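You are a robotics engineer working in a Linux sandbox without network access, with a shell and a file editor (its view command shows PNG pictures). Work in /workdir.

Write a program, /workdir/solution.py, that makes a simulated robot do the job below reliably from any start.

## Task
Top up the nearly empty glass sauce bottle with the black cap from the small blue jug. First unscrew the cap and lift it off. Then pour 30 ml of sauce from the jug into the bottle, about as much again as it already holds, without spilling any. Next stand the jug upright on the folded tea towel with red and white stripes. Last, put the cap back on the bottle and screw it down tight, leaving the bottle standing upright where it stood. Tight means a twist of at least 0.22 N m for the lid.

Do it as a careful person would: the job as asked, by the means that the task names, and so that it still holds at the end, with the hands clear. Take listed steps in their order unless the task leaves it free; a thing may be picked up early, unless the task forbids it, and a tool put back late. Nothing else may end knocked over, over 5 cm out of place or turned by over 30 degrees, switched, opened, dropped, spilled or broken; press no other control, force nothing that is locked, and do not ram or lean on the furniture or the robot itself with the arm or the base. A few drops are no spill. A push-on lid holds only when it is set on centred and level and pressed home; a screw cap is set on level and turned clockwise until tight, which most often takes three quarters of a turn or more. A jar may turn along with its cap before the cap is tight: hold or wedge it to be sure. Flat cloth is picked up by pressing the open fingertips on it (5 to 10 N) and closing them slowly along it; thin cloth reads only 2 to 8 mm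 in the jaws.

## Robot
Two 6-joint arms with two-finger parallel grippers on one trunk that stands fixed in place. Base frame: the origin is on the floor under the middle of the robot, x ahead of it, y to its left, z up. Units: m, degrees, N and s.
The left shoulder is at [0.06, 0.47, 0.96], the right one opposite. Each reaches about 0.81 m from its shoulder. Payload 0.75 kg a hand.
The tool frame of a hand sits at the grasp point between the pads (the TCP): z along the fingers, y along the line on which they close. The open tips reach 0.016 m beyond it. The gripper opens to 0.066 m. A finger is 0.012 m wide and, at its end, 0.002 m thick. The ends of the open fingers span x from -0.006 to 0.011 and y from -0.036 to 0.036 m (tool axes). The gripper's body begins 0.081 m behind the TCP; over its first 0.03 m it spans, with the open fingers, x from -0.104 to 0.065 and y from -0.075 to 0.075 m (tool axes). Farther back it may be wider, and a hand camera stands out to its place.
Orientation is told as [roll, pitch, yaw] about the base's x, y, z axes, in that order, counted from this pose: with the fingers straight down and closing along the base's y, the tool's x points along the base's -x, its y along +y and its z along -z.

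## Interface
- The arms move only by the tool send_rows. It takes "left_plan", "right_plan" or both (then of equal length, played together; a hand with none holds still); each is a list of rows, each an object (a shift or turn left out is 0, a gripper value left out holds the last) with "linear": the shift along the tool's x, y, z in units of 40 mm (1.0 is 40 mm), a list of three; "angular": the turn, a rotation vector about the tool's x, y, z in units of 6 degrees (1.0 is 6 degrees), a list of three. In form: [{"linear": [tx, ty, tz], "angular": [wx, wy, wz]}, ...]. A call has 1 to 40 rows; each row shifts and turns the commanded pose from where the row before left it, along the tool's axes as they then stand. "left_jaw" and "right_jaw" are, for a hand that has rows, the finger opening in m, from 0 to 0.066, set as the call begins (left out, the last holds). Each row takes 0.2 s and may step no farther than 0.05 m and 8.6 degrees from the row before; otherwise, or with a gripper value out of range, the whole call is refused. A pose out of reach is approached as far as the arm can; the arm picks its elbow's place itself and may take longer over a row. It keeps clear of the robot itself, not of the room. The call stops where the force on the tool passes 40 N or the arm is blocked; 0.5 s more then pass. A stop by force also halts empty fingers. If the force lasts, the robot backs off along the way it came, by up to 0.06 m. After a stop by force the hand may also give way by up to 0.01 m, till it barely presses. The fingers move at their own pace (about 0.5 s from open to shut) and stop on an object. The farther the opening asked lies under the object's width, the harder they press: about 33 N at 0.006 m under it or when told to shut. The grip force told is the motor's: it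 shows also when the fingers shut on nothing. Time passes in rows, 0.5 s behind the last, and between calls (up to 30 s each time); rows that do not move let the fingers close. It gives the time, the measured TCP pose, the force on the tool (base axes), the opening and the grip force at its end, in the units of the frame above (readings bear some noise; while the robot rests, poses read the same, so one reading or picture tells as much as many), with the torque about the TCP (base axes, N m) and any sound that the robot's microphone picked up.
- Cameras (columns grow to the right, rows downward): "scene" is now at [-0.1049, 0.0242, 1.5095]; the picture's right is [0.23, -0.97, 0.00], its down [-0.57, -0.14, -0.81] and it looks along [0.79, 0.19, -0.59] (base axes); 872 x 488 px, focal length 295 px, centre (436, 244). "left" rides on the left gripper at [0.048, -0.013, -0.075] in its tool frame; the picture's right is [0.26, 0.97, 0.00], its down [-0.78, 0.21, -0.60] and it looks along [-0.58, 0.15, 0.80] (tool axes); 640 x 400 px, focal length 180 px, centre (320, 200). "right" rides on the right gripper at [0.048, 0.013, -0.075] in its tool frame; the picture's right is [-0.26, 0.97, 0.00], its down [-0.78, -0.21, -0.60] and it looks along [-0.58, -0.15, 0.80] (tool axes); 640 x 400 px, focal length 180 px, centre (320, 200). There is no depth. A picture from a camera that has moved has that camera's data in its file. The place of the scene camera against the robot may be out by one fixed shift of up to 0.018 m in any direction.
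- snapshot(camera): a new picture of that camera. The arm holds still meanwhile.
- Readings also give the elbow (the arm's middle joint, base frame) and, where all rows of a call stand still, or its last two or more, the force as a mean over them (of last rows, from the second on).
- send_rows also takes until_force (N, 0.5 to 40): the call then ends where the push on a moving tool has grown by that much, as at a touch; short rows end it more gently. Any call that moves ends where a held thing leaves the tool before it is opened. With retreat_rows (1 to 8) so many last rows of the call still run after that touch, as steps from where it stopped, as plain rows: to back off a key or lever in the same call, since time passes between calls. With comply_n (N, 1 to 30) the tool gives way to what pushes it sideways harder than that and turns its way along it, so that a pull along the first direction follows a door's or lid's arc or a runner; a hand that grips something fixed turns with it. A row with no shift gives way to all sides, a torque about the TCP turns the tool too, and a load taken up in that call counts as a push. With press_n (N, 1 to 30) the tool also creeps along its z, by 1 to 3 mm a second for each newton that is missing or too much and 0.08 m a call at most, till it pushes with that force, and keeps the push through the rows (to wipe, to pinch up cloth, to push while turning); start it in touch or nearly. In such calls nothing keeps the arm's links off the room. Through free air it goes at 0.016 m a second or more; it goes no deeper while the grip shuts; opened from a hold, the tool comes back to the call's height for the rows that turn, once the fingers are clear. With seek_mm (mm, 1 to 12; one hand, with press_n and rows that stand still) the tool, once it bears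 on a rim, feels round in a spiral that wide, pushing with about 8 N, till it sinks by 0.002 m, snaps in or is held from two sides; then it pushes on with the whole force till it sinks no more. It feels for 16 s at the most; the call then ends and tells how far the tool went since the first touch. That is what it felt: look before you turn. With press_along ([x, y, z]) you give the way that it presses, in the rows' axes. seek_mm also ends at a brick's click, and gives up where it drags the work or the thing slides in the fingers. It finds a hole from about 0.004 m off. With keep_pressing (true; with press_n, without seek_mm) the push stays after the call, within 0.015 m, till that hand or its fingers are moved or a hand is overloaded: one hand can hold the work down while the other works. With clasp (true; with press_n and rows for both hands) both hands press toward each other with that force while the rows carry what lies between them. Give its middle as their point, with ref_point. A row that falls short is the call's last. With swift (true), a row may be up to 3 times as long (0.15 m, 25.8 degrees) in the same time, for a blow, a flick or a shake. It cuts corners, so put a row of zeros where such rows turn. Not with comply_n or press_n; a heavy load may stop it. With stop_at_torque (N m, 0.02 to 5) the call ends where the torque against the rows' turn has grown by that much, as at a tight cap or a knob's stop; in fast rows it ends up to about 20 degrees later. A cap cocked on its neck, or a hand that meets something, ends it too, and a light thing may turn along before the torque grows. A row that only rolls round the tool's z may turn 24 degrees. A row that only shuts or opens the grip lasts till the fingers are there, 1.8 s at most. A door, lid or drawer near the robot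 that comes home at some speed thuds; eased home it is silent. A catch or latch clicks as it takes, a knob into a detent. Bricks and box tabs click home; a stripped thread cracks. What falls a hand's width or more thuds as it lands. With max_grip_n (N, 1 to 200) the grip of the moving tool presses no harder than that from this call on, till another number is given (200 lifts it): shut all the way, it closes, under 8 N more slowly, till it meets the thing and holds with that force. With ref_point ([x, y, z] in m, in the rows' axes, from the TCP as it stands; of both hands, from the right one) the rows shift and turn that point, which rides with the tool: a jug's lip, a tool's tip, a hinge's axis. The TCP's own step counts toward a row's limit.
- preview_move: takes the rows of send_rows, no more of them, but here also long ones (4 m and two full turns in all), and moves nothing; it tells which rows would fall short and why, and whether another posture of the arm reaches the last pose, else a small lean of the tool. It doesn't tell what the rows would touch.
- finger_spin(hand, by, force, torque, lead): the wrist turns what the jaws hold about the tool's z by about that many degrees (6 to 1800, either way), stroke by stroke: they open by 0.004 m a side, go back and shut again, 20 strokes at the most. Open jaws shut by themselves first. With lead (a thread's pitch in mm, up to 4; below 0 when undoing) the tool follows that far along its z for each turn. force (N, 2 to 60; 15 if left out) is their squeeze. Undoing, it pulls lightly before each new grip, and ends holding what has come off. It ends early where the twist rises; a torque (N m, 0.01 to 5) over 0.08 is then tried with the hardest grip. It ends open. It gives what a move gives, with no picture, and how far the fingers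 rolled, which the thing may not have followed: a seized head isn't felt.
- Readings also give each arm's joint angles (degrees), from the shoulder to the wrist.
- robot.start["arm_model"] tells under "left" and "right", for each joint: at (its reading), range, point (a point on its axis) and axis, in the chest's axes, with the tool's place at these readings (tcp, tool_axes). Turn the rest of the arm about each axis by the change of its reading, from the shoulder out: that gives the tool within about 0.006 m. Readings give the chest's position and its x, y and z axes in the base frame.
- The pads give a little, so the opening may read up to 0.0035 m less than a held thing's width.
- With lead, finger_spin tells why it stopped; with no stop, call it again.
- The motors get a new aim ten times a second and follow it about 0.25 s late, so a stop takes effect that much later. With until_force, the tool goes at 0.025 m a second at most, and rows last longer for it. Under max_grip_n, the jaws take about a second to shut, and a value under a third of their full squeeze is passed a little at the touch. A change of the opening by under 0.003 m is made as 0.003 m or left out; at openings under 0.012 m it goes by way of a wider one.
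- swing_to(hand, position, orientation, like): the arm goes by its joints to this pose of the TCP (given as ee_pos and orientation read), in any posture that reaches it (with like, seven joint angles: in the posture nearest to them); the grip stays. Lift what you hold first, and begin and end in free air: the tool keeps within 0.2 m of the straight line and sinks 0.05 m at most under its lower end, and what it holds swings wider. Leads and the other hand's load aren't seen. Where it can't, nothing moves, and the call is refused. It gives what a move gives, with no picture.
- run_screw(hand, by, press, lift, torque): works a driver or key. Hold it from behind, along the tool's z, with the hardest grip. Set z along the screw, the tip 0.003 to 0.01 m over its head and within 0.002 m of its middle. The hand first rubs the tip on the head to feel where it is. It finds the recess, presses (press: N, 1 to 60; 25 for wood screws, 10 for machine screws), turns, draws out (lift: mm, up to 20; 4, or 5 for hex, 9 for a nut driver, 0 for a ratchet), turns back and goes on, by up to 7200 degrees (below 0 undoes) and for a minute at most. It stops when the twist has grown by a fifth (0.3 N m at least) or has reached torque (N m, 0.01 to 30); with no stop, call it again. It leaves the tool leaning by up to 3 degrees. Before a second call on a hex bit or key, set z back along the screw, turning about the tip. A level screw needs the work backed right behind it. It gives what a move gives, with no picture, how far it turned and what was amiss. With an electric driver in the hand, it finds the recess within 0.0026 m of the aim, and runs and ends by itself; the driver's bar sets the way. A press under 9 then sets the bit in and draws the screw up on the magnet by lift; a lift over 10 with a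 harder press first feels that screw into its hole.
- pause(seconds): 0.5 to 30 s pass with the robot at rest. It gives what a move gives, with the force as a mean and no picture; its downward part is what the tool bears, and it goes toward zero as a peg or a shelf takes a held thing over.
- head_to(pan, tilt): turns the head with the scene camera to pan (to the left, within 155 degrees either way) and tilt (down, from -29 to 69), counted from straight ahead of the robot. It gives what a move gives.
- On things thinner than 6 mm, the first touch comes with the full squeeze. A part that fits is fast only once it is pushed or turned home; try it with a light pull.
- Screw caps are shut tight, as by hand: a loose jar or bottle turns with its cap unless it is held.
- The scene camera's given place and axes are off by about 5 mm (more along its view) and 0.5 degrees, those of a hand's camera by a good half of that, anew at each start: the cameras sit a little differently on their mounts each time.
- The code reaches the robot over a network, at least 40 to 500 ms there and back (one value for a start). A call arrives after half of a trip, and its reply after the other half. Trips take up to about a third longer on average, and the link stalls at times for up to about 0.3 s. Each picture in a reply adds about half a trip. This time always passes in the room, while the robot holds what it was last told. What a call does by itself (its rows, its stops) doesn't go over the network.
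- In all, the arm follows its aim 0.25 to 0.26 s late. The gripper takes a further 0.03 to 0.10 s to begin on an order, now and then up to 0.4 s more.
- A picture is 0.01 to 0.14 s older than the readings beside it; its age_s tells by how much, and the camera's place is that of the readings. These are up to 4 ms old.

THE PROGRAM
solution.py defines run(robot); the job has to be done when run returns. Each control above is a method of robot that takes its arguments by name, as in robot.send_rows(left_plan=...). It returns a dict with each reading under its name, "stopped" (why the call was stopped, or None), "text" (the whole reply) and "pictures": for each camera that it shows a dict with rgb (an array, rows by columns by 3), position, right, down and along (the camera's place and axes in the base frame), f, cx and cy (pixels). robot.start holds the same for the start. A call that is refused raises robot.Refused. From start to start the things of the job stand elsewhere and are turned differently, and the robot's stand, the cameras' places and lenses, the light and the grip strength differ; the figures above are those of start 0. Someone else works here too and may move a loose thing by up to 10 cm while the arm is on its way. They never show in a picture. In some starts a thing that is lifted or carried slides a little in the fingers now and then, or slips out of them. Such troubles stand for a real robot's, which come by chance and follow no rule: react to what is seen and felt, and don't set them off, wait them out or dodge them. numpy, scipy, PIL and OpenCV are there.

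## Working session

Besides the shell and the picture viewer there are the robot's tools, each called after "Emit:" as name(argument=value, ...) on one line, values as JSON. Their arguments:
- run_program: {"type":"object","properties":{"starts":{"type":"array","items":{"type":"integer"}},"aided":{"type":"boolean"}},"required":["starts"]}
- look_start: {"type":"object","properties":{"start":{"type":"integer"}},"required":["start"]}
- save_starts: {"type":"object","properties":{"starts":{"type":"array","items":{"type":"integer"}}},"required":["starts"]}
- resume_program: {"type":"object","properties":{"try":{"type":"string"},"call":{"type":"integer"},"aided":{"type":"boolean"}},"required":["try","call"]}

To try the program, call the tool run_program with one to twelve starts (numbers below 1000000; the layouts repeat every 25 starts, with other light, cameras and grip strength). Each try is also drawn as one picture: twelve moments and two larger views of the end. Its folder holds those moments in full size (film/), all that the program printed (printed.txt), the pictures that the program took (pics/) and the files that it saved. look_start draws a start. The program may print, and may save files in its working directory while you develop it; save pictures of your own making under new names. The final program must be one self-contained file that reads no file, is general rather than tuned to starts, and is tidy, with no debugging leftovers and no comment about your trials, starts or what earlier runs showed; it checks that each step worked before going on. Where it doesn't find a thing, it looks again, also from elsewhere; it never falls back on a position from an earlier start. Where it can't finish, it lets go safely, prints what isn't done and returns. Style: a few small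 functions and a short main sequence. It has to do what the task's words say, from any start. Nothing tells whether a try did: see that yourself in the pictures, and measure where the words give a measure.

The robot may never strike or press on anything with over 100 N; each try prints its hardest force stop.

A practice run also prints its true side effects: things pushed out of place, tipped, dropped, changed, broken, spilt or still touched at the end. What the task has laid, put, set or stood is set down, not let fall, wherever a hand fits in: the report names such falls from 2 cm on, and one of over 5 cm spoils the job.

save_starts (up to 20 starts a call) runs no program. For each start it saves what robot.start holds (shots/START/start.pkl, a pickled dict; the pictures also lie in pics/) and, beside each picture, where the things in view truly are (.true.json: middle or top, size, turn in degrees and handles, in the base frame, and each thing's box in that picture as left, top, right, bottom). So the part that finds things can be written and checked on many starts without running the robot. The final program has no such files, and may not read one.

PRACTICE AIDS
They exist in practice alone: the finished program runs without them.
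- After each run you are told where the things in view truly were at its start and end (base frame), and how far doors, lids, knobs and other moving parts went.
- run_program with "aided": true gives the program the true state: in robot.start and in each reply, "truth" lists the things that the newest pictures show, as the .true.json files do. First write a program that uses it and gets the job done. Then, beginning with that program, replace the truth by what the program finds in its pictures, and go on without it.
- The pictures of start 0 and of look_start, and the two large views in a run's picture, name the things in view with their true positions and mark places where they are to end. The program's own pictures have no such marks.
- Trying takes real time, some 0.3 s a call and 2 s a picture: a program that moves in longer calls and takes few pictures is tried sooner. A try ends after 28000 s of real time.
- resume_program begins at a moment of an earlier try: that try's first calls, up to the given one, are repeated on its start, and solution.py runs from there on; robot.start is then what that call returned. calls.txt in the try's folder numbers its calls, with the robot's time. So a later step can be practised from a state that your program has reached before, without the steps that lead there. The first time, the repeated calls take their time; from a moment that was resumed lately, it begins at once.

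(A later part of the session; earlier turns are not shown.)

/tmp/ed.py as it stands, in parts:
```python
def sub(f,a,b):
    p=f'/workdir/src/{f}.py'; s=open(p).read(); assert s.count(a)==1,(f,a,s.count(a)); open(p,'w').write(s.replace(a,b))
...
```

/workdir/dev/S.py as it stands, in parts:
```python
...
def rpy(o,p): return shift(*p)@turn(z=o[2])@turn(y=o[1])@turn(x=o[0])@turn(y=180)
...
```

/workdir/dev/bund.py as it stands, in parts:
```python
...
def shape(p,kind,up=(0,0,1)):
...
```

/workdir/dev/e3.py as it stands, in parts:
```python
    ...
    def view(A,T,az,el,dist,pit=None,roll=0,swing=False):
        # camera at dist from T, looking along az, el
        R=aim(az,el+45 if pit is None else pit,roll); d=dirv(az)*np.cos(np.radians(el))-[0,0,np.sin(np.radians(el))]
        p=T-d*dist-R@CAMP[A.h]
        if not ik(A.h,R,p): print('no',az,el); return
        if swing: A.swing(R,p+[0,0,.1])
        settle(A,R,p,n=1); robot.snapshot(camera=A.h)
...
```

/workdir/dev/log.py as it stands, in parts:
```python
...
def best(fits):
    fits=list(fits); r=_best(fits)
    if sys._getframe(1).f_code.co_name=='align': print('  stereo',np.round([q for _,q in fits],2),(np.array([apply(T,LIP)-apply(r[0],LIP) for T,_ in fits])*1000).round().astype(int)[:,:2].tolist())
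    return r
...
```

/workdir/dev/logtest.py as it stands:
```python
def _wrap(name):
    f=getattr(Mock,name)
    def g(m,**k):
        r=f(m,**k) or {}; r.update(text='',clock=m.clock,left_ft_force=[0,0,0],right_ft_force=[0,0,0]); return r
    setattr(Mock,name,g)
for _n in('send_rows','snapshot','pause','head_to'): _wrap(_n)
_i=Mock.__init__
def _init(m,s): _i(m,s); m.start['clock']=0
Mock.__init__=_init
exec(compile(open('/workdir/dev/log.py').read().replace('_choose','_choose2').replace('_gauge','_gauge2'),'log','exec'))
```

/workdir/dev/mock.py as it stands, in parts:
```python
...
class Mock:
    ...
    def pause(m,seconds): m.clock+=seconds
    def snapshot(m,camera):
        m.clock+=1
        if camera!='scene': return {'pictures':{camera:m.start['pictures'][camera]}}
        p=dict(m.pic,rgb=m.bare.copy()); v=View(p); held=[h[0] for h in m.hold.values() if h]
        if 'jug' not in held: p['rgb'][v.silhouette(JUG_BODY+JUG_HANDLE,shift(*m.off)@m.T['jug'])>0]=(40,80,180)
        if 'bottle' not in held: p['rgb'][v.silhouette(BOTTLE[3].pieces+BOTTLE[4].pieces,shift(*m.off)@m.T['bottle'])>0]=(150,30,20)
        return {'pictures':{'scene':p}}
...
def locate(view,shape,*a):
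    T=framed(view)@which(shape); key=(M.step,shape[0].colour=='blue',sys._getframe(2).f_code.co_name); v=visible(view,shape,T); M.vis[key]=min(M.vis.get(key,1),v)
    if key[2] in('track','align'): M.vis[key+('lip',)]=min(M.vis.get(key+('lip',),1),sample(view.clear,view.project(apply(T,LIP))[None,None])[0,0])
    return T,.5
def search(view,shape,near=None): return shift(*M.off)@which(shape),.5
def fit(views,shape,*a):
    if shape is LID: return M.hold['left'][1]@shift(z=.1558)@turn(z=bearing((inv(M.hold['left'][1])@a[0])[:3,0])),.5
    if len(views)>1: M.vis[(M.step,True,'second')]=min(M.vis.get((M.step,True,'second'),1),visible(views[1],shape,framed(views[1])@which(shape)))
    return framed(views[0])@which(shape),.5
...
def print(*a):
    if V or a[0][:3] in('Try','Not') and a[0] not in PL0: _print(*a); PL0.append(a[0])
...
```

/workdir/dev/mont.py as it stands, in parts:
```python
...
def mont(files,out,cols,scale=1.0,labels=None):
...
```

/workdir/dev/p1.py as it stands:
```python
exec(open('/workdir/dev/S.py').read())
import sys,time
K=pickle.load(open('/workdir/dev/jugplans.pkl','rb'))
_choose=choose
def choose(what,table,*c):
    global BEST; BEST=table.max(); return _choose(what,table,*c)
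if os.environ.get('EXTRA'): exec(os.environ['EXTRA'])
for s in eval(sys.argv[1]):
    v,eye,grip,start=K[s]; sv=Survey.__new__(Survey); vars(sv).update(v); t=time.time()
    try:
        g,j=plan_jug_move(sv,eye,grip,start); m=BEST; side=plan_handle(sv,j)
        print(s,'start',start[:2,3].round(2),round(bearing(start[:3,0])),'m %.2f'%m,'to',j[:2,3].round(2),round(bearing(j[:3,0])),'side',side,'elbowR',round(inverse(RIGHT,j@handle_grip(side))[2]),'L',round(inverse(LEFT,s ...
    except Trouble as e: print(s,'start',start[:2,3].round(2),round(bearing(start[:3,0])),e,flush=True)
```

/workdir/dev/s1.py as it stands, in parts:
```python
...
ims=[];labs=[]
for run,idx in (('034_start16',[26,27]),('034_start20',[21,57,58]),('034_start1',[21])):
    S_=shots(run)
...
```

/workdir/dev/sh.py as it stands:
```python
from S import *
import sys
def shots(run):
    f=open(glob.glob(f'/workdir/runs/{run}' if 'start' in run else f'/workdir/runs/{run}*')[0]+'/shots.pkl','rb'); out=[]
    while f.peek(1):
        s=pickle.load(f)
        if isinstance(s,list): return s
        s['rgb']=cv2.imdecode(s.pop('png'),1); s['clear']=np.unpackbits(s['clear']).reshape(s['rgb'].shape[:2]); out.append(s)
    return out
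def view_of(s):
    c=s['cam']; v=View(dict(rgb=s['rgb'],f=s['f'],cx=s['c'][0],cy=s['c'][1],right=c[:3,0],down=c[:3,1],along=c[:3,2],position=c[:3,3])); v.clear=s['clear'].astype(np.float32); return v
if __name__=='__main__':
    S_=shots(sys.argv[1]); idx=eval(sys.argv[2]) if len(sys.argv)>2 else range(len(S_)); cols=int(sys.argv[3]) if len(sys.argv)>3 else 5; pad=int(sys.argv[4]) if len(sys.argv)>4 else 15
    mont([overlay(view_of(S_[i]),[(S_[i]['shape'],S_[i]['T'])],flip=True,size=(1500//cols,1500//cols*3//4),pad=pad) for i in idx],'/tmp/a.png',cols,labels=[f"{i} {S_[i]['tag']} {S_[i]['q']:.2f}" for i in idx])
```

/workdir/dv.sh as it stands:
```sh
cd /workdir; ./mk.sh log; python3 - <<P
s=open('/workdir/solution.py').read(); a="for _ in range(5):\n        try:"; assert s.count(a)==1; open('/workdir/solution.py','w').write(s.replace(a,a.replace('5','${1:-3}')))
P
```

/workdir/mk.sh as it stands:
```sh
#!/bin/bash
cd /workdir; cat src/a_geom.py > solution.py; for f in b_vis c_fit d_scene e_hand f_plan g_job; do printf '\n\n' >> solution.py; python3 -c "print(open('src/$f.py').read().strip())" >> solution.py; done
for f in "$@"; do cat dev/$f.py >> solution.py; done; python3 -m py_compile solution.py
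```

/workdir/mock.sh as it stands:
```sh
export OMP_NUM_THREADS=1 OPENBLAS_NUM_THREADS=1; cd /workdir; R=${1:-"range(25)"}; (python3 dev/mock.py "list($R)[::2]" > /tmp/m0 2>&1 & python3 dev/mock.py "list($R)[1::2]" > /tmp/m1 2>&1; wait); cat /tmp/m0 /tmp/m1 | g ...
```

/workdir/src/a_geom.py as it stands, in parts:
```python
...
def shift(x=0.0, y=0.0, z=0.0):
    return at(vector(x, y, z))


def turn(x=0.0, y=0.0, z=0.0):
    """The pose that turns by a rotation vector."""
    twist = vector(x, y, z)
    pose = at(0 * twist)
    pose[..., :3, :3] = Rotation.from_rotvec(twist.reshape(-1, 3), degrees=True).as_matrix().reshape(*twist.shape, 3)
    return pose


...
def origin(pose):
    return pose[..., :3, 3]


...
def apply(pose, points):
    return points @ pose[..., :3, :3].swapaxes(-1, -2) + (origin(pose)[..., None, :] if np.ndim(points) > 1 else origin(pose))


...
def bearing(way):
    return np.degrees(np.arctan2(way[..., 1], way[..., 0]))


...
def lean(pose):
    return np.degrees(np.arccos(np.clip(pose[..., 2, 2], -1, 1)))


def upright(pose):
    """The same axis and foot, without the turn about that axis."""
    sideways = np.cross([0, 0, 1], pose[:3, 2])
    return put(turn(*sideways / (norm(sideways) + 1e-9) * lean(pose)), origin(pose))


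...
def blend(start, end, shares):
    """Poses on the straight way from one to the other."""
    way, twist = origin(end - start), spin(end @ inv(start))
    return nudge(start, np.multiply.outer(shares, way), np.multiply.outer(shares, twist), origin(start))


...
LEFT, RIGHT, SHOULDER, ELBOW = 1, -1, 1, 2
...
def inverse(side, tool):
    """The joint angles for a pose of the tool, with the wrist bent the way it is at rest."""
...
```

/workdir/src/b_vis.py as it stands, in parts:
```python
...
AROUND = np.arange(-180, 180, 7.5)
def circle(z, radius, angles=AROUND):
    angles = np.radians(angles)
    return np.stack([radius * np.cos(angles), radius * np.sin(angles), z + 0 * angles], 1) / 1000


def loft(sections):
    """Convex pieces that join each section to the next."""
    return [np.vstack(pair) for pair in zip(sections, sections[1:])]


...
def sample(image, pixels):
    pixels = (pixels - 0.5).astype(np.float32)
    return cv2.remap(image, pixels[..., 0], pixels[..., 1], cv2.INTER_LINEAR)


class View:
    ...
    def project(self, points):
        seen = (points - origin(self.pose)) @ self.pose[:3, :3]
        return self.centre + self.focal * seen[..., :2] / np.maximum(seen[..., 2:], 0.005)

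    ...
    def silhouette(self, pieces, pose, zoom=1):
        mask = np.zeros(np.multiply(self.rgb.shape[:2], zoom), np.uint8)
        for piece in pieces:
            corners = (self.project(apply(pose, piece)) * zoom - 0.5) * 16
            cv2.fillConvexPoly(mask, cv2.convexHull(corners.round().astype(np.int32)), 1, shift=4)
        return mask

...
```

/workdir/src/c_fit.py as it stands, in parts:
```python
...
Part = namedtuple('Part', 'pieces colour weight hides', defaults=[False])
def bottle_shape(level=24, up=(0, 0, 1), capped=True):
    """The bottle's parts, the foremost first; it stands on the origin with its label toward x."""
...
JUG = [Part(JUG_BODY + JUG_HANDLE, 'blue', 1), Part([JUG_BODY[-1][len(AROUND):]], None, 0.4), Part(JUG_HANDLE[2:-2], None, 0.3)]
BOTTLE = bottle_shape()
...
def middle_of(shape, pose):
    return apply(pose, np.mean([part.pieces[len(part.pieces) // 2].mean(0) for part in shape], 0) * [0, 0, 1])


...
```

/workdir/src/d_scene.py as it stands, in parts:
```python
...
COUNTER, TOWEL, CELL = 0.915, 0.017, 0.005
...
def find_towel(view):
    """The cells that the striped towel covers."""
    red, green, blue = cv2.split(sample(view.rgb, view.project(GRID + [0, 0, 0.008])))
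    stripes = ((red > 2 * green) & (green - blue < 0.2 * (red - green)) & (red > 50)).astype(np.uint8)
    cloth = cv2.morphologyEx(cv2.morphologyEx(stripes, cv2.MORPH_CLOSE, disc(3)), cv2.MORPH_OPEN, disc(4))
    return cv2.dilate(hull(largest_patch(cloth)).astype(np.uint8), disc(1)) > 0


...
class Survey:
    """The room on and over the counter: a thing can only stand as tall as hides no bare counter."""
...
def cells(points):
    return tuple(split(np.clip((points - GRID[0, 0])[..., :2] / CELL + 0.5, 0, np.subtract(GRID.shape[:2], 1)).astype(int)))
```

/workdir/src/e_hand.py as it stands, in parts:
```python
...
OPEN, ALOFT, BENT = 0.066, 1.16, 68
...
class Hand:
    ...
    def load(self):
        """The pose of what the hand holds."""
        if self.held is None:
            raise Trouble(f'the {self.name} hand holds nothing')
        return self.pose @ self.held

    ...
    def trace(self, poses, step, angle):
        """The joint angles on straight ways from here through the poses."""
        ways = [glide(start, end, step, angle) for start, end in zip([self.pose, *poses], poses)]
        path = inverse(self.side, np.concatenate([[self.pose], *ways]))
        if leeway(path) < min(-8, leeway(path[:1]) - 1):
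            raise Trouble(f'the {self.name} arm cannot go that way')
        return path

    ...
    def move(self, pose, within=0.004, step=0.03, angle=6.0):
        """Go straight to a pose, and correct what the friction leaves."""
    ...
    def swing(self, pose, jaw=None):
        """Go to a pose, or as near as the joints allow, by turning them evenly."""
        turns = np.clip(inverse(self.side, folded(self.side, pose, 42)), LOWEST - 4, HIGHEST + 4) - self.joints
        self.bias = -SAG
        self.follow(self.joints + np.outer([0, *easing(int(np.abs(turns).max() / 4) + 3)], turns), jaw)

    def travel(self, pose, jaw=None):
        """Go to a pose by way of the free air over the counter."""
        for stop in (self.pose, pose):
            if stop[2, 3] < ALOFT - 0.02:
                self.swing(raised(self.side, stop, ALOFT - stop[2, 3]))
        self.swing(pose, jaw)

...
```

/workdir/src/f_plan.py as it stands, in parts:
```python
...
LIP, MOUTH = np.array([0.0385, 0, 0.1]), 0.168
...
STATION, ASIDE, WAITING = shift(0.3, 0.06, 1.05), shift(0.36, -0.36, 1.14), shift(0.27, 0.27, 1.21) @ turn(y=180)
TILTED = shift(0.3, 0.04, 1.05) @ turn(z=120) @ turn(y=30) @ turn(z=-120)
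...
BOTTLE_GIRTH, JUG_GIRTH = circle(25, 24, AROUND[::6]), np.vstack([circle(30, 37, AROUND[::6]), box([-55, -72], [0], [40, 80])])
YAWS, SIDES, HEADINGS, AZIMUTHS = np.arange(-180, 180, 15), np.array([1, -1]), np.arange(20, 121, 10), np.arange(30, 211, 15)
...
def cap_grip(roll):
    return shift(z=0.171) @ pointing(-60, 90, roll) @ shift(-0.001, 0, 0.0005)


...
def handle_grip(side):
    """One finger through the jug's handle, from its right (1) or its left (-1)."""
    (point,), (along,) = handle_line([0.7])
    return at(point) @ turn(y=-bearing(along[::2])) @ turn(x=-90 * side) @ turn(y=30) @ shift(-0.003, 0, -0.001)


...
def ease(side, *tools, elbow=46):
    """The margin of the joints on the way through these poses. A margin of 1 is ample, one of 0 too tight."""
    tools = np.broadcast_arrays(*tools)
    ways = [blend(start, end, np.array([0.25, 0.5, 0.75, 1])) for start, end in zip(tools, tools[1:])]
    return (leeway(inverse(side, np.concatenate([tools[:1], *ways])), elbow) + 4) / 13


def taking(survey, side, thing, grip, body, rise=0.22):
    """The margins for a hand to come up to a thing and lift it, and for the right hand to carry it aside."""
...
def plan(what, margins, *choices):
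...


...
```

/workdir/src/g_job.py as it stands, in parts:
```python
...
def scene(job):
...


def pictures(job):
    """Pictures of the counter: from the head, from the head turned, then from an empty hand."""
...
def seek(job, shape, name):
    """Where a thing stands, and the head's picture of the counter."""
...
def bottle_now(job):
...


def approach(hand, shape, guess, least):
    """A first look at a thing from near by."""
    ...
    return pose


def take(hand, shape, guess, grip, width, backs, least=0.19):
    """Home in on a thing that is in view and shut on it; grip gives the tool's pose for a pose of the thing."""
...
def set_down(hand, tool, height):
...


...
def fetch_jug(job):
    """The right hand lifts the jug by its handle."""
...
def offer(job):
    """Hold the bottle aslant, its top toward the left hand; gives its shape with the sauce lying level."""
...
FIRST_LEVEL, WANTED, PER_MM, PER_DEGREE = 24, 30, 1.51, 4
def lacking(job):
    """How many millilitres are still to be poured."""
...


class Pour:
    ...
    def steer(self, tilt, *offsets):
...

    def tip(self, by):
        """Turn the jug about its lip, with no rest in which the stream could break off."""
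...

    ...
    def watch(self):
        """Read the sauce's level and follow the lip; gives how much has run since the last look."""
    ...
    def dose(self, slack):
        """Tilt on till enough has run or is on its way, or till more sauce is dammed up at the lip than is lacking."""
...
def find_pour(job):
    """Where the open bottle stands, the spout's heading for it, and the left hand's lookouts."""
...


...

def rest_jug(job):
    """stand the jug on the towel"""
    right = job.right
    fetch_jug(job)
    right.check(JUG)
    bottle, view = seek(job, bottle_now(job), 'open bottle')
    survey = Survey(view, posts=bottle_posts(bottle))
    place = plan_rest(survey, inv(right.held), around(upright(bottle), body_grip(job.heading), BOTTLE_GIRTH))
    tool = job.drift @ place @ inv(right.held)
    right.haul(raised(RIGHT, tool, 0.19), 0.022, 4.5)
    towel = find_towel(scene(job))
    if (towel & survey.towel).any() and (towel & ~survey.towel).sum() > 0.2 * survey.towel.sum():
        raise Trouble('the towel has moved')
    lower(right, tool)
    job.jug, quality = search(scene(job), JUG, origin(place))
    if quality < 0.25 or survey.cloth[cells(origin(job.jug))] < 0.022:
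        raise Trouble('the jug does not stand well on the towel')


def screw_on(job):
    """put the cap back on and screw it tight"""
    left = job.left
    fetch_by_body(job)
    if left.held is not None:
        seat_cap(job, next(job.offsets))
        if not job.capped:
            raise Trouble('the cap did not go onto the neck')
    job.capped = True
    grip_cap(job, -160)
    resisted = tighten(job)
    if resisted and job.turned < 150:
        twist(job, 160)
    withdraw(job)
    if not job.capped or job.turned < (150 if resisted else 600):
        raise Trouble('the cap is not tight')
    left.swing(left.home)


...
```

```bash
export OMP_NUM_THREADS=1 OPENBLAS_NUM_THREADS=1; cd /workdir; cp -r src src_old6; cat /tmp/ed0.py; cat /tmp/ed0.py - > /tmp/ed.py <<'E'
sub('f_plan','''def taking(survey, side, thing, grip, body, rise=0.22):''','''def taking(survey, side, thing, grip, body, rise=0.22, elbow=46):''')
sub('f_plan','''    yield 4 * ease(side, tool)
    yield 0.03 + survey''','''    yield np.minimum(4 * ease(side, tool), ease(side, tool, elbow=elbow) + 9 * 0) if 0 else 4 * ease(side, tool)
    yield (inverse(side, tool)[..., ELBOW] + 4 - elbow) / 15
    yield 0.03 + survey''')
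sub('f_plan','''np.minimum(4 * ease(side, tool), ease(side, tool, elbow=elbow) + 9 * 0) if 0 else ''','')
sub('f_plan','''place @ turn(z=yaw), handle_grip(side), JUG_GIRTH)''','''place @ turn(z=yaw), handle_grip(side), JUG_GIRTH, elbow=BENT)''')
E
python3 /tmp/ed.py; cd dev; python3 p1.py "range(25)"
```

```text
def sub(f,a,b):
    p=f'/workdir/src/{f}.py'; s=open(p).read(); assert s.count(a)==1,(f,a,s.count(a)); open(p,'w').write(s.replace(a,b))
0 start [0.47 0.18] 0 m 0.22 to [0.34 0.08] -30 side 1 elbowR 87 L 81 95 8s
1 start [0.48 0.25] 0 m 0.18 to [0.36 0.1 ] -30 side 1 elbowR 80 L 88 91 5s
2 start [0.5  0.12] 1 m 0.25 to [0.34 0.04] -30 side 1 elbowR 98 L 77 101 6s
3 start [0.34 0.22] 94 m 0.19 to [0.34 0.16] -15 side 1 elbowR 74 L 94 125 2s
4 start [0.53 0.07] -94 m 0.31 to [0.36 0.02] -45 side 1 elbowR 90 L 68 91 3s
5 start [0.52 0.26] -16 m 0.21 to [0.34 0.1 ] -30 side 1 elbowR 81 L 91 93 4s
6 start [0.36 0.12] 153 m 0.24 to [0.46 0.06] 105 side -1 elbowR 90 L 105 89 3s
7 start [0.52 0.17] 2 m 0.27 to [0.34 0.14] -15 side 1 elbowR 80 L 78 108 4s
8 start [0.56 0.12] 9 m 0.37 to [0.36 0.06] -30 side 1 elbowR 92 L 70 105 4s
9 start [0.57 0.17] 176 m 0.26 to [0.5  0.02] 135 side -1 elbowR 80 L 78 79 2s
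10 start [0.61 0.05] -74 m 0.07 to [0.34 0.02] -45 side 1 elbowR 91 L 63 80 5s
11 start [0.45 0.25] 71 m 0.29 to [0.34 0.12] -30 side 1 elbowR 74 L 80 123 6s
12 start [0.49 0.16] 0 m 0.15 to [0.34 0.02] -30 side 1 elbowR 103 L 78 85 7s
13 start [0.49 0.24] -4 m 0.27 to [0.42 0.1 ] -30 side 1 elbowR 74 L 98 96 2s
14 start [0.58 0.14] 14 m 0.29 to [0.34 0.04] -30 side 1 elbowR 98 L 52 101 3s
15 start [0.58 0.16] -4 m 0.20 to [0.54 0.02] 0 side 1 elbowR 82 L 79 60 2s
16 start [0.46 0.18] -75 m 0.19 to [0.36 0.1 ] -30 side 1 elbowR 80 L 110 91 5s
17 start [0.5  0.09] 0 m 0.22 to [0.36 0.04] -45 side 1 elbowR 84 L 64 106 3s
18 start [0.59 0.08] -7 m 0.24 to [0.34 0.02] -30 side 1 elbowR 103 L 62 101 4s
19 start [0.56 0.13] 33 m 0.25 to [0.56 0.04] 0 side 1 elbowR 72 L 68 60 5s
20 start [0.46 0.16] -43 m 0.18 to [0.4 0.1] -30 side 1 elbowR 76 L 93 79 3s
21 start [0.53 0.26] -32 m 0.24 to [0.42 0.16] 0 side 1 elbowR 70 L 102 85 3s
22 start [0.36 0.19] -179 m 0.30 to [0.34 0.12] 90 side -1 elbowR 81 L 104 117 3s
23 start [0.39 0.13] 0 m 0.23 to [0.52 0.04] 15 side 1 elbowR 76 L 110 58 4s
24 start [0.49 0.13] 0 m 0.17 to [ 0.48 -0.04] -60 side 1 elbowR 80 L 77 68 5s
```

```bash
export OMP_NUM_THREADS=1 OPENBLAS_NUM_THREADS=1; cd /workdir/dev; cat > s3.py <<'E'
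from sh import *
import time
for r in sorted(glob.glob('../runs/034_*')):
    S_=shots(r[8:]); s=[s for s in S_ if s['tag']=='stand_bottle' and s['rgb'].shape[0]>450][0]; v=view_of(s); t=time.time(); out=[]
    for sh in (bottle_shape(24,capped=False),bottle_shape(44,capped=False),BOTTLE):
        T,q=search(v,sh); out+=[T[:2,3].round(2),round(q,2)]
    print(r[12:],*out,round(time.time()-t),flush=True)
E
python3 s3.py
```

```text
start0 [0.71 0.02] 0.2 [ 0.64 -0.09] 0.22 [ 0.64 -0.09] 0.22 13
start1 [0.65 0.07] 0.21 [0.68 0.19] 0.2 [0.65 0.07] 0.22 14
start11 [0.74 0.15] 0.19 [ 0.67 -0.03] 0.21 [ 0.67 -0.03] 0.22 14
start13 [0.81 0.19] 0.21 [ 0.74 -0.11] 0.2 [ 0.66 -0.09] 0.23 15
start15 [0.65 0.01] 0.22 [0.65 0.01] 0.22 [0.65 0.01] 0.23 15
start16 [0.71 0.25] 0.2 [0.72 0.25] 0.19 [ 0.64 -0.05] 0.2 15
start2 [ 0.62 -0.24] 0.21 [ 0.64 -0.13] 0.2 [ 0.64 -0.13] 0.23 15
start20 [0.78 0.12] 0.2 [ 0.71 -0.06] 0.21 [ 0.72 -0.18] 0.21 14
start21 [0.73 0.12] 0.2 [0.7 0. ] 0.22 [0.7  0.05] 0.23 16
start34 [ 0.67 -0.04] 0.2 [ 0.67 -0.04] 0.2 [ 0.64 -0.04] 0.22 16
start39 [ 0.43 -0.05] 0.2 [ 0.65 -0.13] 0.2 [ 0.64 -0.13] 0.22 18
start4 [ 0.73 -0.03] 0.2 [ 0.73 -0.03] 0.19 [ 0.66 -0.14] 0.22 16
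```

```bash
export OMP_NUM_THREADS=1 OPENBLAS_NUM_THREADS=1; cd /workdir; cat > dev/s4.py <<'E'
from sh import *
import time
out=[]
for r in ('034_start20','034_start39','034_start1','034_start2','034_start4','034_start11','034_start13'):
    S_=shots(r); lvl=None; row=[]
    for i,s in enumerate(S_):
        if s['tag']=='gauge': lvl=s['q']
        if lvl and s['tag'] in('rest_jug','screw_on') and len(s['shape'])==5 and s['shape'][0][1]=='black' and lean(s['T'])<12:
            v=view_of(s); sh=bottle_shape(lvl,capped=False)
            if s['rgb'].shape[0]>450:
                if any(x[0]=='S' for x in row): continue
                T,q=search(v,sh,origin(s['T']))
            else: T,q=locate(v,sh,s['guess'],*s['args'])
            face=abs(bearing(apply(inv(T),origin(v.pose))))
            row.append(f"{'S' if s['rgb'].shape[0]>450 else 'h'}{i}:{face:.0f} {s['q']:.2f}>{q:.2f}{(1000*(middle_of(sh,T)-middle_of(sh,s['T']))).round().astype(int)}".replace('  ',' '))
            out.append((r,i,T,q,lvl))
            if len(row)>4: break
    print(r[9:],*row,sep=' | ',flush=True)
pickle.dump(out,open('/tmp/s4.pkl','wb'))
E
cat /tmp/ed0.py - > /tmp/ed.py <<'E'
sub('c_fit','''        Part(loft([circle(4.1, 22), surface]), 'amber', 0.8),
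        Part(loft([circle(*rim) for rim in glass]), None, 0.3)]''','''        Part(loft([circle(*rim) for rim in glass]), None, 0.3),
        Part(loft([circle(4.1, 22), surface]), 'amber', 0.8, True)]''')
sub('c_fit','''    cover = view.silhouette([], pose, 2)
    for part in shape:
''','''    cover, from_behind = view.silhouette([], pose, 2), abs(bearing(apply(inv(pose), origin(view.pose)))) > 105
    for part in sorted(shape, key=lambda part: from_behind and part.colour in ('pale', 'dark')):
''')
E
python3 /tmp/ed.py; cd dev; python3 s4.py
```

```text
20 | S57:135 0.26>0.26[ 2 -1 0] | h75:129 0.28>0.29[0 0 0] | h76:145 0.25>0.27[-5 0 -2] | h77:145 0.28>0.27[-6 0 2] | h78:154 0.25>0.24[-4 -1 -1]
39 | S54:44 0.29>0.29[0 0 0] | h57:10 0.31>0.31[0 0 0] | h58:46 0.28>0.28[0 0 0] | h59:50 0.28>0.28[0 0 0] | h60:52 0.11>0.11[0 0 0]
1 | S57:157 0.25>0.28[-3 0 0] | h62:95 0.27>0.27[0 0 0] | h63:97 0.39>0.39[0 0 0] | h64:97 0.37>0.37[0 0 0] | h65:100 0.33>0.33[0 0 0]
2 | S82:87 0.31>0.31[0 0 0] | h85:62 0.30>0.30[0 0 0] | h86:76 0.32>0.32[0 0 0] | h87:75 0.31>0.31[0 0 0] | h88:77 0.34>0.34[0 0 0]
4 | S65:27 0.29>0.28[0 0 0] | h68:5 0.30>0.30[0 0 0] | h69:20 0.32>0.32[0 0 0] | h70:26 0.31>0.31[0 0 0] | h71:30 0.35>0.35[0 0 0]
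11 | S59:117 0.27>0.30[0 0 0] | h64:47 0.25>0.25[0 0 0] | h65:67 0.25>0.25[0 0 0] | h66:51 0.32>0.32[0 0 0] | h67:65 0.33>0.33[0 0 0]
13 | S62:87 0.29>0.29[0 0 0] | h65:57 0.35>0.35[0 0 0] | h66:84 0.30>0.30[0 0 0] | h67:88 0.28>0.28[0 0 0] | h68:92 0.29>0.29[0 0 0]
```

```bash
export OMP_NUM_THREADS=1 OPENBLAS_NUM_THREADS=1; cd /workdir/dev; cat > s5.py <<'E'
from sh import *
out=pickle.load(open('/tmp/s4.pkl','rb')); ims=[];labs=[]; SS={}
for r,i,T,q,lvl in out:
    if (r[9:],i) not in eval(sys.argv[1]): continue
    if r not in SS: SS={r:shots(r)}
    s=SS[r][i]; v=view_of(s); e=apply(inv(T),origin(v.pose)); f=bearing(e)
    # virtual upright camera looking at the bottle's lower part
    C=T@turn(z=f)@shift(norm(e[:2]),0,e[2]); ys,zs=np.meshgrid(np.linspace(-.032,.032,256),np.linspace(.075,-.01,340))
    P=apply(T@turn(z=f),np.stack([0*ys,ys,zs],-1)); img=sample(v.rgb,v.project(P)); img=(255*(img/255)**.55).astype(np.uint8); im=Image.fromarray(img); d=ImageDraw.Draw(im)
    E=np.array([norm(e[:2]),0,e[2]])
    for z,c in((4.1,(255,255,255)),(44,(0,255,0))):
        for p in circle(z,22,AROUND[::2]):
            k=E[0]/(E[0]-p[0]); w=E+k*(p-E); x,y=(w[1]+.032)*4000,(.075-w[2])*4000; d.rectangle([x-1,y-1,x,y],fill=c)
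    ims.append(im); labs.append(f'{r[9:]} #{i} gauge {lvl:.1f} eye {e[2]*1000:.0f}')
mont(ims,'/tmp/a.png',6,labels=labs)
E
python3 s5.py "[('20',76),('20',78),('39',58),('39',59),('1',63),('1',64),('2',86),('2',87),('11',65),('11',66),('13',66),('13',67)]"
```

```text
(no output)
```

View /tmp/a.png

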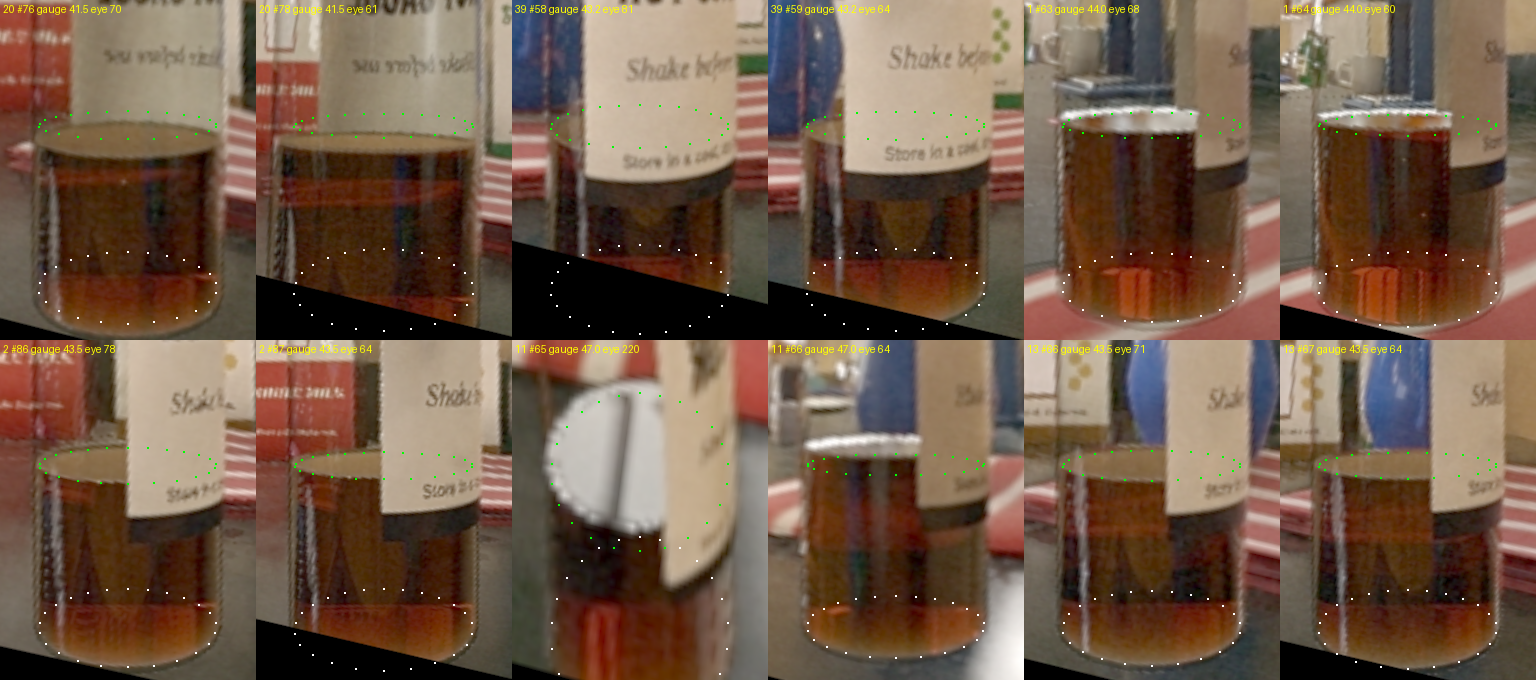

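```bash
export OMP_NUM_THREADS=1 OPENBLAS_NUM_THREADS=1; cd /workdir/dev; cat > s6.py <<'E'
from sh import *
print('nominal',*[inverse(LEFT,TILTED@cap_grip(160)@shift(z=-b)).round() for b in (0.05,0)], inverse(LEFT,TILTED@turn(z=90)@shift(.005,0,MOUTH+.045)@turn(y=22)@turn(x=180)@shift(z=-.015)).round())
for r in sorted(glob.glob('../runs/034_*')+glob.glob('../runs/031_*')):
    S_=shots(r[8:]); row=[]
    for i,s in enumerate(S_):
        if s['tag'] in('unscrew','screw_on') and lean(s['T'])>12 and s['args'] and s['args'][0] in(0.04,0.03):
            T=s['T']; q=np.array([inverse(LEFT,upright(T)@cap_grip(160)@shift(z=-b)) for b in (0.05,0)])
            row.append(f"{s['tag'][:3]} lean{lean(T):.0f} az{bearing(T[:3,2]):.0f} {((apply(T,np.array([0,0,.17]))-apply(TILTED,np.array([0,0,.17])))*1000).round().astype(int)} e{q[0,2]:.0f} j5 {q[1,4]:.0f} j6 {q[0,5]:.0f}")
    print(r[8:].replace('_start',' '),*row[:1],*row[1:][-1:],sep=' | ')
E
python3 s6.py
```

```text
nominal [  62.   -7.   68.   -1.   90. -159.] [  61.   -6.   76.   -1.   81. -159.] [ 51. -22.  90.  20.  65. -43.]
031 0 | uns lean27 az115 [  1 -11  15] e54 j5 89 j6 -159 | scr lean26 az121 [ -2 -12  16] e53 j5 90 j6 -158
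031 1 | uns lean31 az116 [-15   5  -9] e74 j5 77 j6 -158 | scr lean28 az121 [-15   2  -1] e67 j5 83 j6 -156
031 10 | uns lean30 az132 [-19 -13  18] e59 j5 87 j6 -153 | scr lean26 az133 [-15 -25   3] e54 j5 90 j6 -153
031 12 | uns lean31 az123 [-1  3  1] e70 j5 79 j6 -158 | scr lean27 az129 [-3  0 13] e58 j5 88 j6 -157
031 14 | uns lean26 az110 [12 -8  8] e54 j5 90 j6 -161 | scr lean26 az119 [ 10 -23 -21] e62 j5 83 j6 -159
031 16 | uns lean27 az118 [ -1 -15   7] e56 j5 88 j6 -158 | scr lean28 az121 [ -6 -19  19] e53 j5 89 j6 -157
031 17 | uns lean32 az123 [11  4  3] e69 j5 78 j6 -160 | scr lean28 az127 [11 -4  1] e62 j5 85 j6 -159
031 18 | uns lean27 az122 [15 -1  4] e59 j5 87 j6 -161 | scr lean26 az122 [ 14 -10  10] e54 j5 88 j6 -160
031 21 | uns lean28 az117 [-14  10  -7] e70 j5 82 j6 -158 | scr lean28 az120 [-21   6   6] e66 j5 84 j6 -156
031 24 | uns lean21 az132 [  2 -17  14] e38 j5 99 j6 -158 | scr lean24 az131 [ -3 -14  18] e44 j5 95 j6 -157
031 3 | uns lean32 az124 [19 -9 -2] e68 j5 78 j6 -160 | scr lean26 az122 [-9  7  2] e63 j5 87 j6 -158
031 5 | uns lean29 az118 [-14  -9   3] e65 j5 83 j6 -156 | scr lean28 az114 [-15 -10  22] e55 j5 88 j6 -157
034 0 | uns lean30 az124 [ -1 -11  10] e62 j5 83 j6 -157
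034 1 | uns lean23 az130 [-11  -6   2] e54 j5 92 j6 -156 | scr lean31 az120 [-15   1   2] e70 j5 79 j6 -156
034 11 | uns lean29 az120 [ 1 -9  8] e62 j5 84 j6 -158 | scr lean24 az130 [  0 -18  13] e47 j5 93 j6 -157
034 13 | uns lean25 az119 [ -3 -18  18] e48 j5 92 j6 -157 | scr lean29 az116 [ -7 -12  14] e59 j5 85 j6 -158
034 15 | uns lean28 az126 [-2 -5 -7] e65 j5 83 j6 -157
034 16 | uns lean30 az121 [  0 -11  15] e60 j5 84 j6 -158
034 2 | uns lean32 az127 [  0   9 -11] e76 j5 76 j6 -157 | scr lean33 az125 [-1 12 -5] e76 j5 75 j6 -158
034 20 | uns lean27 az112 [-3  7 -3] e65 j5 85 j6 -160
034 21 | uns lean30 az115 [-16  15   1] e72 j5 80 j6 -159
034 34 | uns lean30 az118 [ -9 -13  10] e63 j5 82 j6 -157
034 39 | uns lean30 az117 [ 9 -6  2] e65 j5 81 j6 -160 | scr lean18 az121 [  9 -19  17] e20 j5 104 j6 -159
034 4 | uns lean30 az113 [-2  7  4] e68 j5 81 j6 -161 | scr lean32 az108 [-6  7  5] e70 j5 80 j6 -162
```

```bash
export OMP_NUM_THREADS=1 OPENBLAS_NUM_THREADS=1; cd /workdir; cat /tmp/ed0.py - > /tmp/ed.py <<'E'
sub('f_plan','''def plan_handle(survey, jug):
    return plan("take the jug's handle", lambda side: taking(survey, RIGHT, jug, handle_grip(side), JUG_GIRTH), SIDES)[0]''',
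'''def plan_handle(survey, jug, elbow=46):
    def margins(side):
        return taking(survey, RIGHT, jug, handle_grip(side), JUG_GIRTH, elbow=elbow)

    return plan("take the jug's handle", margins, SIDES)[0]''')
sub('f_plan','''        yield from taking(survey, RIGHT, place @ turn(z=yaw), grip, JUG_GIRTH)''','''        yield from taking(survey, RIGHT, place @ turn(z=yaw), grip, JUG_GIRTH, elbow=BENT)''')
sub('f_plan','''        yield from taking(survey, side, place @ turn(z=yaw), grip, JUG_GIRTH)''','''        yield from taking(survey, side, place @ turn(z=yaw), grip, JUG_GIRTH, elbow=BENT)''')
sub('g_job','''    job.jug, view = seek(job, JUG, 'jug')
    job.side = plan_handle(Survey(view, [(JUG, job.jug)]), job.jug)


def unscrew''','''    job.jug, view = seek(job, JUG, 'jug')
    job.side = plan_handle(Survey(view, [(JUG, job.jug)]), job.jug, BENT - 3)


def unscrew''')
sub('g_job','''    """Where a thing stands, and the head's picture of the counter."""
    for count, view in enumerate(pictures(job)):
        pose, quality = search(view, shape)
        if find_towel(view)[cells(origin(pose))]:
            pose, quality = best([(pose, quality), search(view, shape, origin(pose) + [0, 0, TOWEL])])
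        if quality > 0.27:
            return pose, view if count < 4 else scene(job)
''','''    """Where a thing stands, and the head's picture of the counter. Near where it was left, a fainter fit will do."""
    for count, view in enumerate(pictures(job)):
        found = [search(view, shape)]
        if name in job.places:
            pose, quality = search(view, shape, job.places[name])
            found.append((pose, quality + 0.045))
        pose, quality = best(found)
        if quality > 0.27:
            job.places[name] = origin(pose)
            if distance_transform_edt(find_towel(view), CELL)[cells(origin(pose))] > 0.012:
                pose = search(view, shape, origin(pose) + [0, 0, TOWEL])[0]
            return pose, view if count < 4 else scene(job)
''')
sub('g_job','''seek(job, bottle_now(job), 'open bottle')
    return''','''seek(job, bottle_now(job), 'bottle')
    return''')
sub('g_job','''seek(job, bottle_now(job), 'open bottle')
    survey''','''seek(job, bottle_now(job), 'bottle')
    survey''')
sub('g_job','''job.jug, job.side)
    set_down(right''','''job.jug, job.side)
    job.places['bottle'] = np.r_[origin(place)[:2], COUNTER]
    set_down(right''')
sub('g_job','''drift=np.eye(4), first=None, level=FIRST_LEVEL, brim=None, capped=True, turned=0,
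                          offsets''','''drift=np.eye(4), places={}, first=None, level=FIRST_LEVEL, brim=None, capped=True,
                          turned=0, offsets''')
# cap
sub('g_job','''    left = job.left
    left.swing(TILTED @ cap_grip(roll) @ shift(0.04, 0, -0.095), 0.048)
    shape = offer(job)
    take(left, shape, job.right.load, lambda''','''    left, right = job.left, job.right
    left.swing(TILTED @ cap_grip(roll) @ shift(0.04, 0, -0.095), 0.048)
    shape = offer(job)
    bottle = approach(left, shape, right.load, 0.19)
    if inverse(LEFT, upright(bottle) @ cap_grip(roll) @ shift(z=-0.05))[ELBOW] < 45:
        nearer = blend(upright(bottle), TILTED, 0.8) @ inv(upright(bottle))
        right.move(nearer @ right.pose, 0.01)
        bottle = nearer @ bottle
    take(left, shape, bottle, lambda''')
# pour
sub('g_job','''FIRST_LEVEL, WANTED, PER_MM, PER_DEGREE = 24, 30, 1.51, 4''','''FIRST_LEVEL, WANTED, SHORTFALL, PER_MM, PER_DEGREE = 24, 30, 3.5, 1.51, 4''')
sub('g_job','''[0.001] * 3 + [0.5] * 3)[1] < 0.2:''','''[0.001] * 3 + [0.5] * 3)[1] < 0.15:''')
sub('g_job','''        """Tilt on till enough has run or is on its way, or till more sauce is dammed up at the lip than is lacking."""
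        job = self.job
        self.steer(job.brim - 4 if job.brim else 36)
        run = self.watch()
        try:
            while lacking(job) > 1 + 0.6 * run and self.tilt < (job.brim or 58) + slack + lacking(job) / PER_DEGREE:
                self.tip(np.clip((lacking(job) - run) / 12, 0.6, 2))
                run = self.watch()
                job.brim = self.tilt if run > 1.2 else job.brim
        finally:
            self.tip(max(-14, 32 - self.tilt))
            job.robot.pause(seconds=2)

    def fill(self):
        for slack in np.arange(0, 8, 1.5):
            self.dose(slack)
            self.watch()
            if lacking(self.job) < 4.5:''','''        """Tilt on till enough has run or is on its way, or till more sauce is dammed up at the lip than is lacking.

        A stream does not stop at once, so a level that seems to stand still is not believed.
        """
        job = self.job
        self.steer(job.brim - 4 if job.brim else 36)
        self.watch()
        due, run = lacking(job), 0
        try:
            while due > 0.5 + 0.85 * run and self.tilt < (job.brim or 60) + slack + due / PER_DEGREE:
                self.tip(np.clip((due - run) / 12, 0.6, 2))
                job.brim = self.tilt if self.watch() > 1.2 else job.brim
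                run = max(due - lacking(job), 0.75 * run)
                due, run = due - run, min(run, 6)
        finally:
            self.tip(max(-14, 32 - self.tilt))
            job.robot.pause(seconds=2)
            self.watch()

    def fill(self):
        for slack in np.arange(0, 8, 1.5):
            self.dose(slack)
            if lacking(self.job) < SHORTFALL:''')
sub('g_job','''    fetch_jug(job)
    seen, heading, (low, high) = find_pour(job)
''','''    fetch_jug(job)
    if lacking(job) < SHORTFALL:
        return job.left.travel(WAITING)
    seen, heading, (low, high) = find_pour(job)
''')
E
python3 /tmp/ed.py; sed -i 's/BOTTLE\[3\].pieces+BOTTLE\[4\].pieces/BOTTLE[3].pieces+BOTTLE[5].pieces/' dev/mock.py; grep -n "BOTTLE\[" src/* dev/log.py | cut -c1-140; cd dev; cat > s7.py <<'E'
from sh import *
T=[t for t in pickle.load(open('../runs/034_start39/trace.pkl','rb')) if t['n']==292][0]; R=rpy(T['right_orientation'],T['right_ee_pos']); b=shots('034_start39')[78]['T']
n=blend(upright(b),TILTED,0.8)@inv(upright(b)); print(inverse(RIGHT,R).round(),inverse(RIGHT,n@R).round(),inverse(LEFT,upright(n@b)@cap_grip(-160)@shift(z=-.05)).round(),origin(n@R-R))
for r in ('034_start2','034_start20','034_start11','034_start39','034_start1'):
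    print(r,*['%.2f'%fit([view_of(s)],bottle_shape(s['q'],capped=False),s['T'],s['T'],[.001]*3+[.5]*3)[1] for s in shots(r) if s['tag']=='gauge'])
E
python3 s7.py
```

```text
src/g_job.py:395:        take(right, BOTTLE[2:], left.load, lambda pose: upright(pose) @ body_grip(90), 0.046, [0.06])
src/g_job.py:398:    right.check(BOTTLE[1:])
dev/log.py:52:    print(f"[{LAST['n']}] #{len(SHOTS)} gauge {LAST['clock']:.1f}s tilt {me.tilt:.1f} lean {lean(me.jug):.1f} true {j and j.ge
[ 64.  16.  71.  18.  46. -42.] [ 66.  20.  63.   7.  55. -37.] [ 61.  -4.  62.  -1.  95. 161.] [-0.0001  0.0015 -0.0077]
034_start2 0.27 0.27 0.27 0.27 0.27 0.27 0.26 0.27 0.25 0.25 0.26 0.27 0.27 0.29 0.26 0.24 0.26 0.32 0.33 0.33 0.31 0.32 0.33 0.31
034_start20 0.34 0.33 0.34 0.34 0.32 0.34 0.32 0.33 0.33 0.34 0.36 0.36 0.34 0.32 0.29
034_start11 0.45 0.45 0.45 0.45 0.45 0.46 0.45 0.45 0.44 0.44 0.44 0.43 0.43 0.43 0.40 0.43 0.42 0.42 0.41
034_start39 0.33 0.32 0.32 0.30 0.32 0.31 0.30 0.30 0.31 0.28 0.28 0.27 0.26 0.24
034_start1 0.40 0.40 0.41 0.40 0.41 0.41 0.40 0.41 0.40 0.37 0.36 0.37 0.38 0.34 0.36 0.35
```

```bash
export OMP_NUM_THREADS=1 OPENBLAS_NUM_THREADS=1; cd /workdir; ./mock.sh 2>&1 | cut -c1-330
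```

```text
== 0  26s off 1 yaw 0 takebot=0.43 movejug=0.22 jug[0.34 0.08]h0.165 takehan=0.52 standbot=0.28 pourpou=0.62[105,75,1,38] standtow=0.54
    lift_bottle:bottle-jug=16(hoist/climb7) stand_bottle:bottle-towel=1(set_down/lower/land70) pour:jug-towel=6(lift_off/climb83) screw_on:bottle-towel=1(lift_off/climb142)
== 2  29s off 10 yaw 59 movejug=0.25 jug[0.34 0.04]h0.165 standbot=0.49 pourpou=0.60[105,90,1,38] pourpou=0.63[105,90,1,38]
== 4  23s off 9 yaw 100 movejug=0.31 jug[0.36 0.02]h0.065 standbot=0.33 pourpou=0.44[105,90,1,38] standtow=0.49
== 6  25s off 11 yaw 70 movejug=0.24 jug[0.46 0.06]h0.065 takehan=0.43 standbot=0.27 pourpou=0.30[45,90,1,38]
    pour:rfing-towel=12(grasp/take/move79) pour:R-towel=9(grasp/take/move79) pour:jug-towel=17(lift_off/climb81) vispourJalign=0.03
== 8  26s off 5 yaw 0 movejug=0.37 jug[0.36 0.06]h0.165 standbot=0.48 pourpou=0.60[105,90,1,38] pourpou=0.61[105,90,1,38]
== 10  24s off 8 yaw 70 takebot=0.09 movejug=0.07 jug[0.34 0.02]h0.165 standbot=0.41 pourpou=0.47[105,90,1,38]
    visliftBlift_off=0.18
== 12  22s off 9 yaw 30 movejug=0.15 jug[0.34 0.02]h0.165 takehan=0.44 standbot=0.25 pourpou=0.50[90,75,1,38] standtow=0.52
    stand_bottle:bottle-towel=1(set_down/lower/land68) screw_on:bottle-towel=2(lift_off/climb140) return_bottle:bottle-towel=17(set_down/lower/land192)
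== 14  20s off 9 yaw 90 movejug=0.29 jug[0.34 0.04]h0.165 standbot=0.45 pourpou=0.54[105,90,1,38] pourpou=0.55[105,90,1,38] standtow=0.58
== 16  21s off 2 yaw 0 takebot=0.41 movejug=0.19 jug[0.36 0.1 ]h0.165 standbot=0.28 pourpou=0.64[105,75,1,38] pourpou=0.66[105,75,1,38] standtow=0.59
    stand_bottle:bottle-towel=1(set_down/lower/land71) screw_on:bottle-towel=2(lift_off/climb142)
== 18  20s off 2 yaw 70 movejug=0.24 jug[0.34 0.02]h0.165 standbot=0.40 pourpou=0.58[105,90,1,38] pourpou=0.60[105,90,1,38]
    visliftBlift_off=0.19
== 20  16s off 1 yaw 0 takebot=0.54 movejug=0.18 jug[0.4 0.1]h0.165 standbot=0.36 pourpou=0.49[105,90,1,38] takebot=0.41
== 22  17s off 2 yaw 0 movejug=0.30 jug[0.34 0.12]h0.165 standbot=0.30 pourpou=0.35[105,60,1,38] pourpou=0.38[105,60,0,5] takebot=0.41
== 24  22s off 2 yaw -0 movejug=0.17 jug[ 0.48 -0.04]h0.165 takehan=0.57 takehan=0.58 standbot=0.25 pourpou=0.39[105,90,0,5] standtow=0.56
    stand_bottle:bottle-towel=1(set_down/lower/land70) screw_on:bottle-towel=2(lift_off/climb140)
== 1  27s off 1 yaw 0 movejug=0.18 jug[0.36 0.1 ]h0.165 standbot=0.27 pourpou=0.56[105,90,1,38] pourpou=0.57[105,90,1,38] standtow=0.57
    stand_bottle:bottle-towel=1(set_down/lower/land70) screw_on:bottle-towel=2(lift_off/climb142)
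== 3  24s off 2 yaw 10 movejug=0.19 jug[0.34 0.16]h0.065 takehan=0.50 takehan=0.52 standbot=0.20 pourpou=0.18[135,105,1,38] standtow=0.59
    stand_bottle:bottle-towel=1(set_down/lower/land71) screw_on:bottle-towel=2(lift_off/climb141)
== 5  27s off 3 yaw 0 movejug=0.21 jug[0.34 0.1 ]h0.165 standbot=0.27 pourpou=0.52[105,90,1,38] pourpou=0.53[105,90,1,38] standtow=0.48
    stand_bottle:bottle-towel=1(set_down/lower/land67) screw_on:bottle-towel=2(lift_off/climb140)
== 7  26s off 8 yaw 35 movejug=0.27 jug[0.34 0.14]h0.165 takehan=0.52 standbot=0.31 pourpou=0.39[105,105,1,38] takehan=0.49 standtow=0.54
== 9  22s off 9 yaw 70 movejug=0.26 jug[0.5  0.02]h0.165 takehan=0.43 standbot=0.32 pourpou=0.38[90,60,0,5]
    pour:R-towel=10(grasp/take/move79) pour:rfing-towel=12(grasp/take/move79)
== 11  23s off 0 yaw -70 takebot=0.48 movejug=0.29 jug[0.34 0.12]h0.165 standbot=0.35 pourpou=0.41[105,75,1,25] pourpou=0.46[105,90,0,5]
    pour:jug-towel=8(lift_off/climb83)
== 13  17s off 2 yaw 14 movejug=0.27 jug[0.42 0.1 ]h0.065 standbot=0.29 pourpou=0.39[105,105,1,38] standtow=0.48 takebot=0.41
== 15  17s off 11 yaw 50 movejug=0.20 jug[0.54 0.02]h0.065 takehan=0.45 standbot=0.22 pourpou=0.25[45,60,1,25] standtow=0.55
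    pour:R-towel=9(grasp/take/move79) pour:rfing-towel=13(grasp/take/move79) move_jug:lboth=-2deg(set_down/lower/land37)
== 17  19s off 7 yaw 0 takebot=0.41 movejug=0.22 jug[0.36 0.04]h0.165 standbot=0.40 pourpou=0.63[105,90,1,38] pourpou=0.64[105,90,1,38]
    move_jug:lfing-stamp=16(set_down/lower/land/let_go/move42) screw_on:bottle-towel=18(lift_off/climb142)
== 19  21s off 10 yaw 0 movejug=0.25 jug[0.56 0.04]h0.065 takehan=0.55 standbot=0.27 pourpou=0.57[105,75,1,38]
    stand_bottle:bottle-towel=1(set_down/lower/land68) screw_on:bottle-towel=2(lift_off/climb140)
== 21  18s off 6 yaw 20 takebot=0.37 movejug=0.24 jug[0.42 0.16]h0.165 takehan=0.35 takehan=0.36 standbot=0.37 pourpou=0.39[120,105,0,5] pourpou=0.40[120,105,0,5]
    lift_bottle:bottle-jug=16(hoist/climb7) pour:R-towel=10(grasp/take/move81) pour:rfing-towel=12(grasp/take/move81) pour:jug-towel=17(lift_off/climb83)
== 23  19s off 9 yaw 0 movejug=0.23 jug[0.52 0.04]h0.165 standbot=0.39 pourpou=0.50[105,90,1,38]
    move_jug:lboth=-11deg(set_down/lower/land36)
```

```bash
export OMP_NUM_THREADS=1 OPENBLAS_NUM_THREADS=1; cd /workdir; ./dv.sh 4; cd /tmp/lt; EXTRA="exec(open('/workdir/dev/logtest.py').read())" timeout 200 python3 /workdir/dev/mock.py "[3]" 2>&1 | tail -4 | cut -c1-200
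```

```text
Done.
calls 273 clock 642.4000000000062 real 18 {'snapshot': 0.0, 'send_rows': 11.3, 'pause': 0.0} cpu 19 MB 192 09:49:21
== 3 calls 196 clock 642 18s off 2 yaw 10 movejug=0.19 jug[0.34 0.16]h0.065 takehan=0.50 takehan=0.52 standbot=0.20 pourpou=0.18[135,105,1,38] standtow=0.59
    lift_bottle:bottle-counter=0(lift_bottle/fetch_by_neck/grasp/take/grip/grip/call/g5) move_jug:jug-counter=0(move_jug/grasp/take/grip/grip/call/g24) stand_bottle:bottle-towel=1(stand_bottle/set_dow
```

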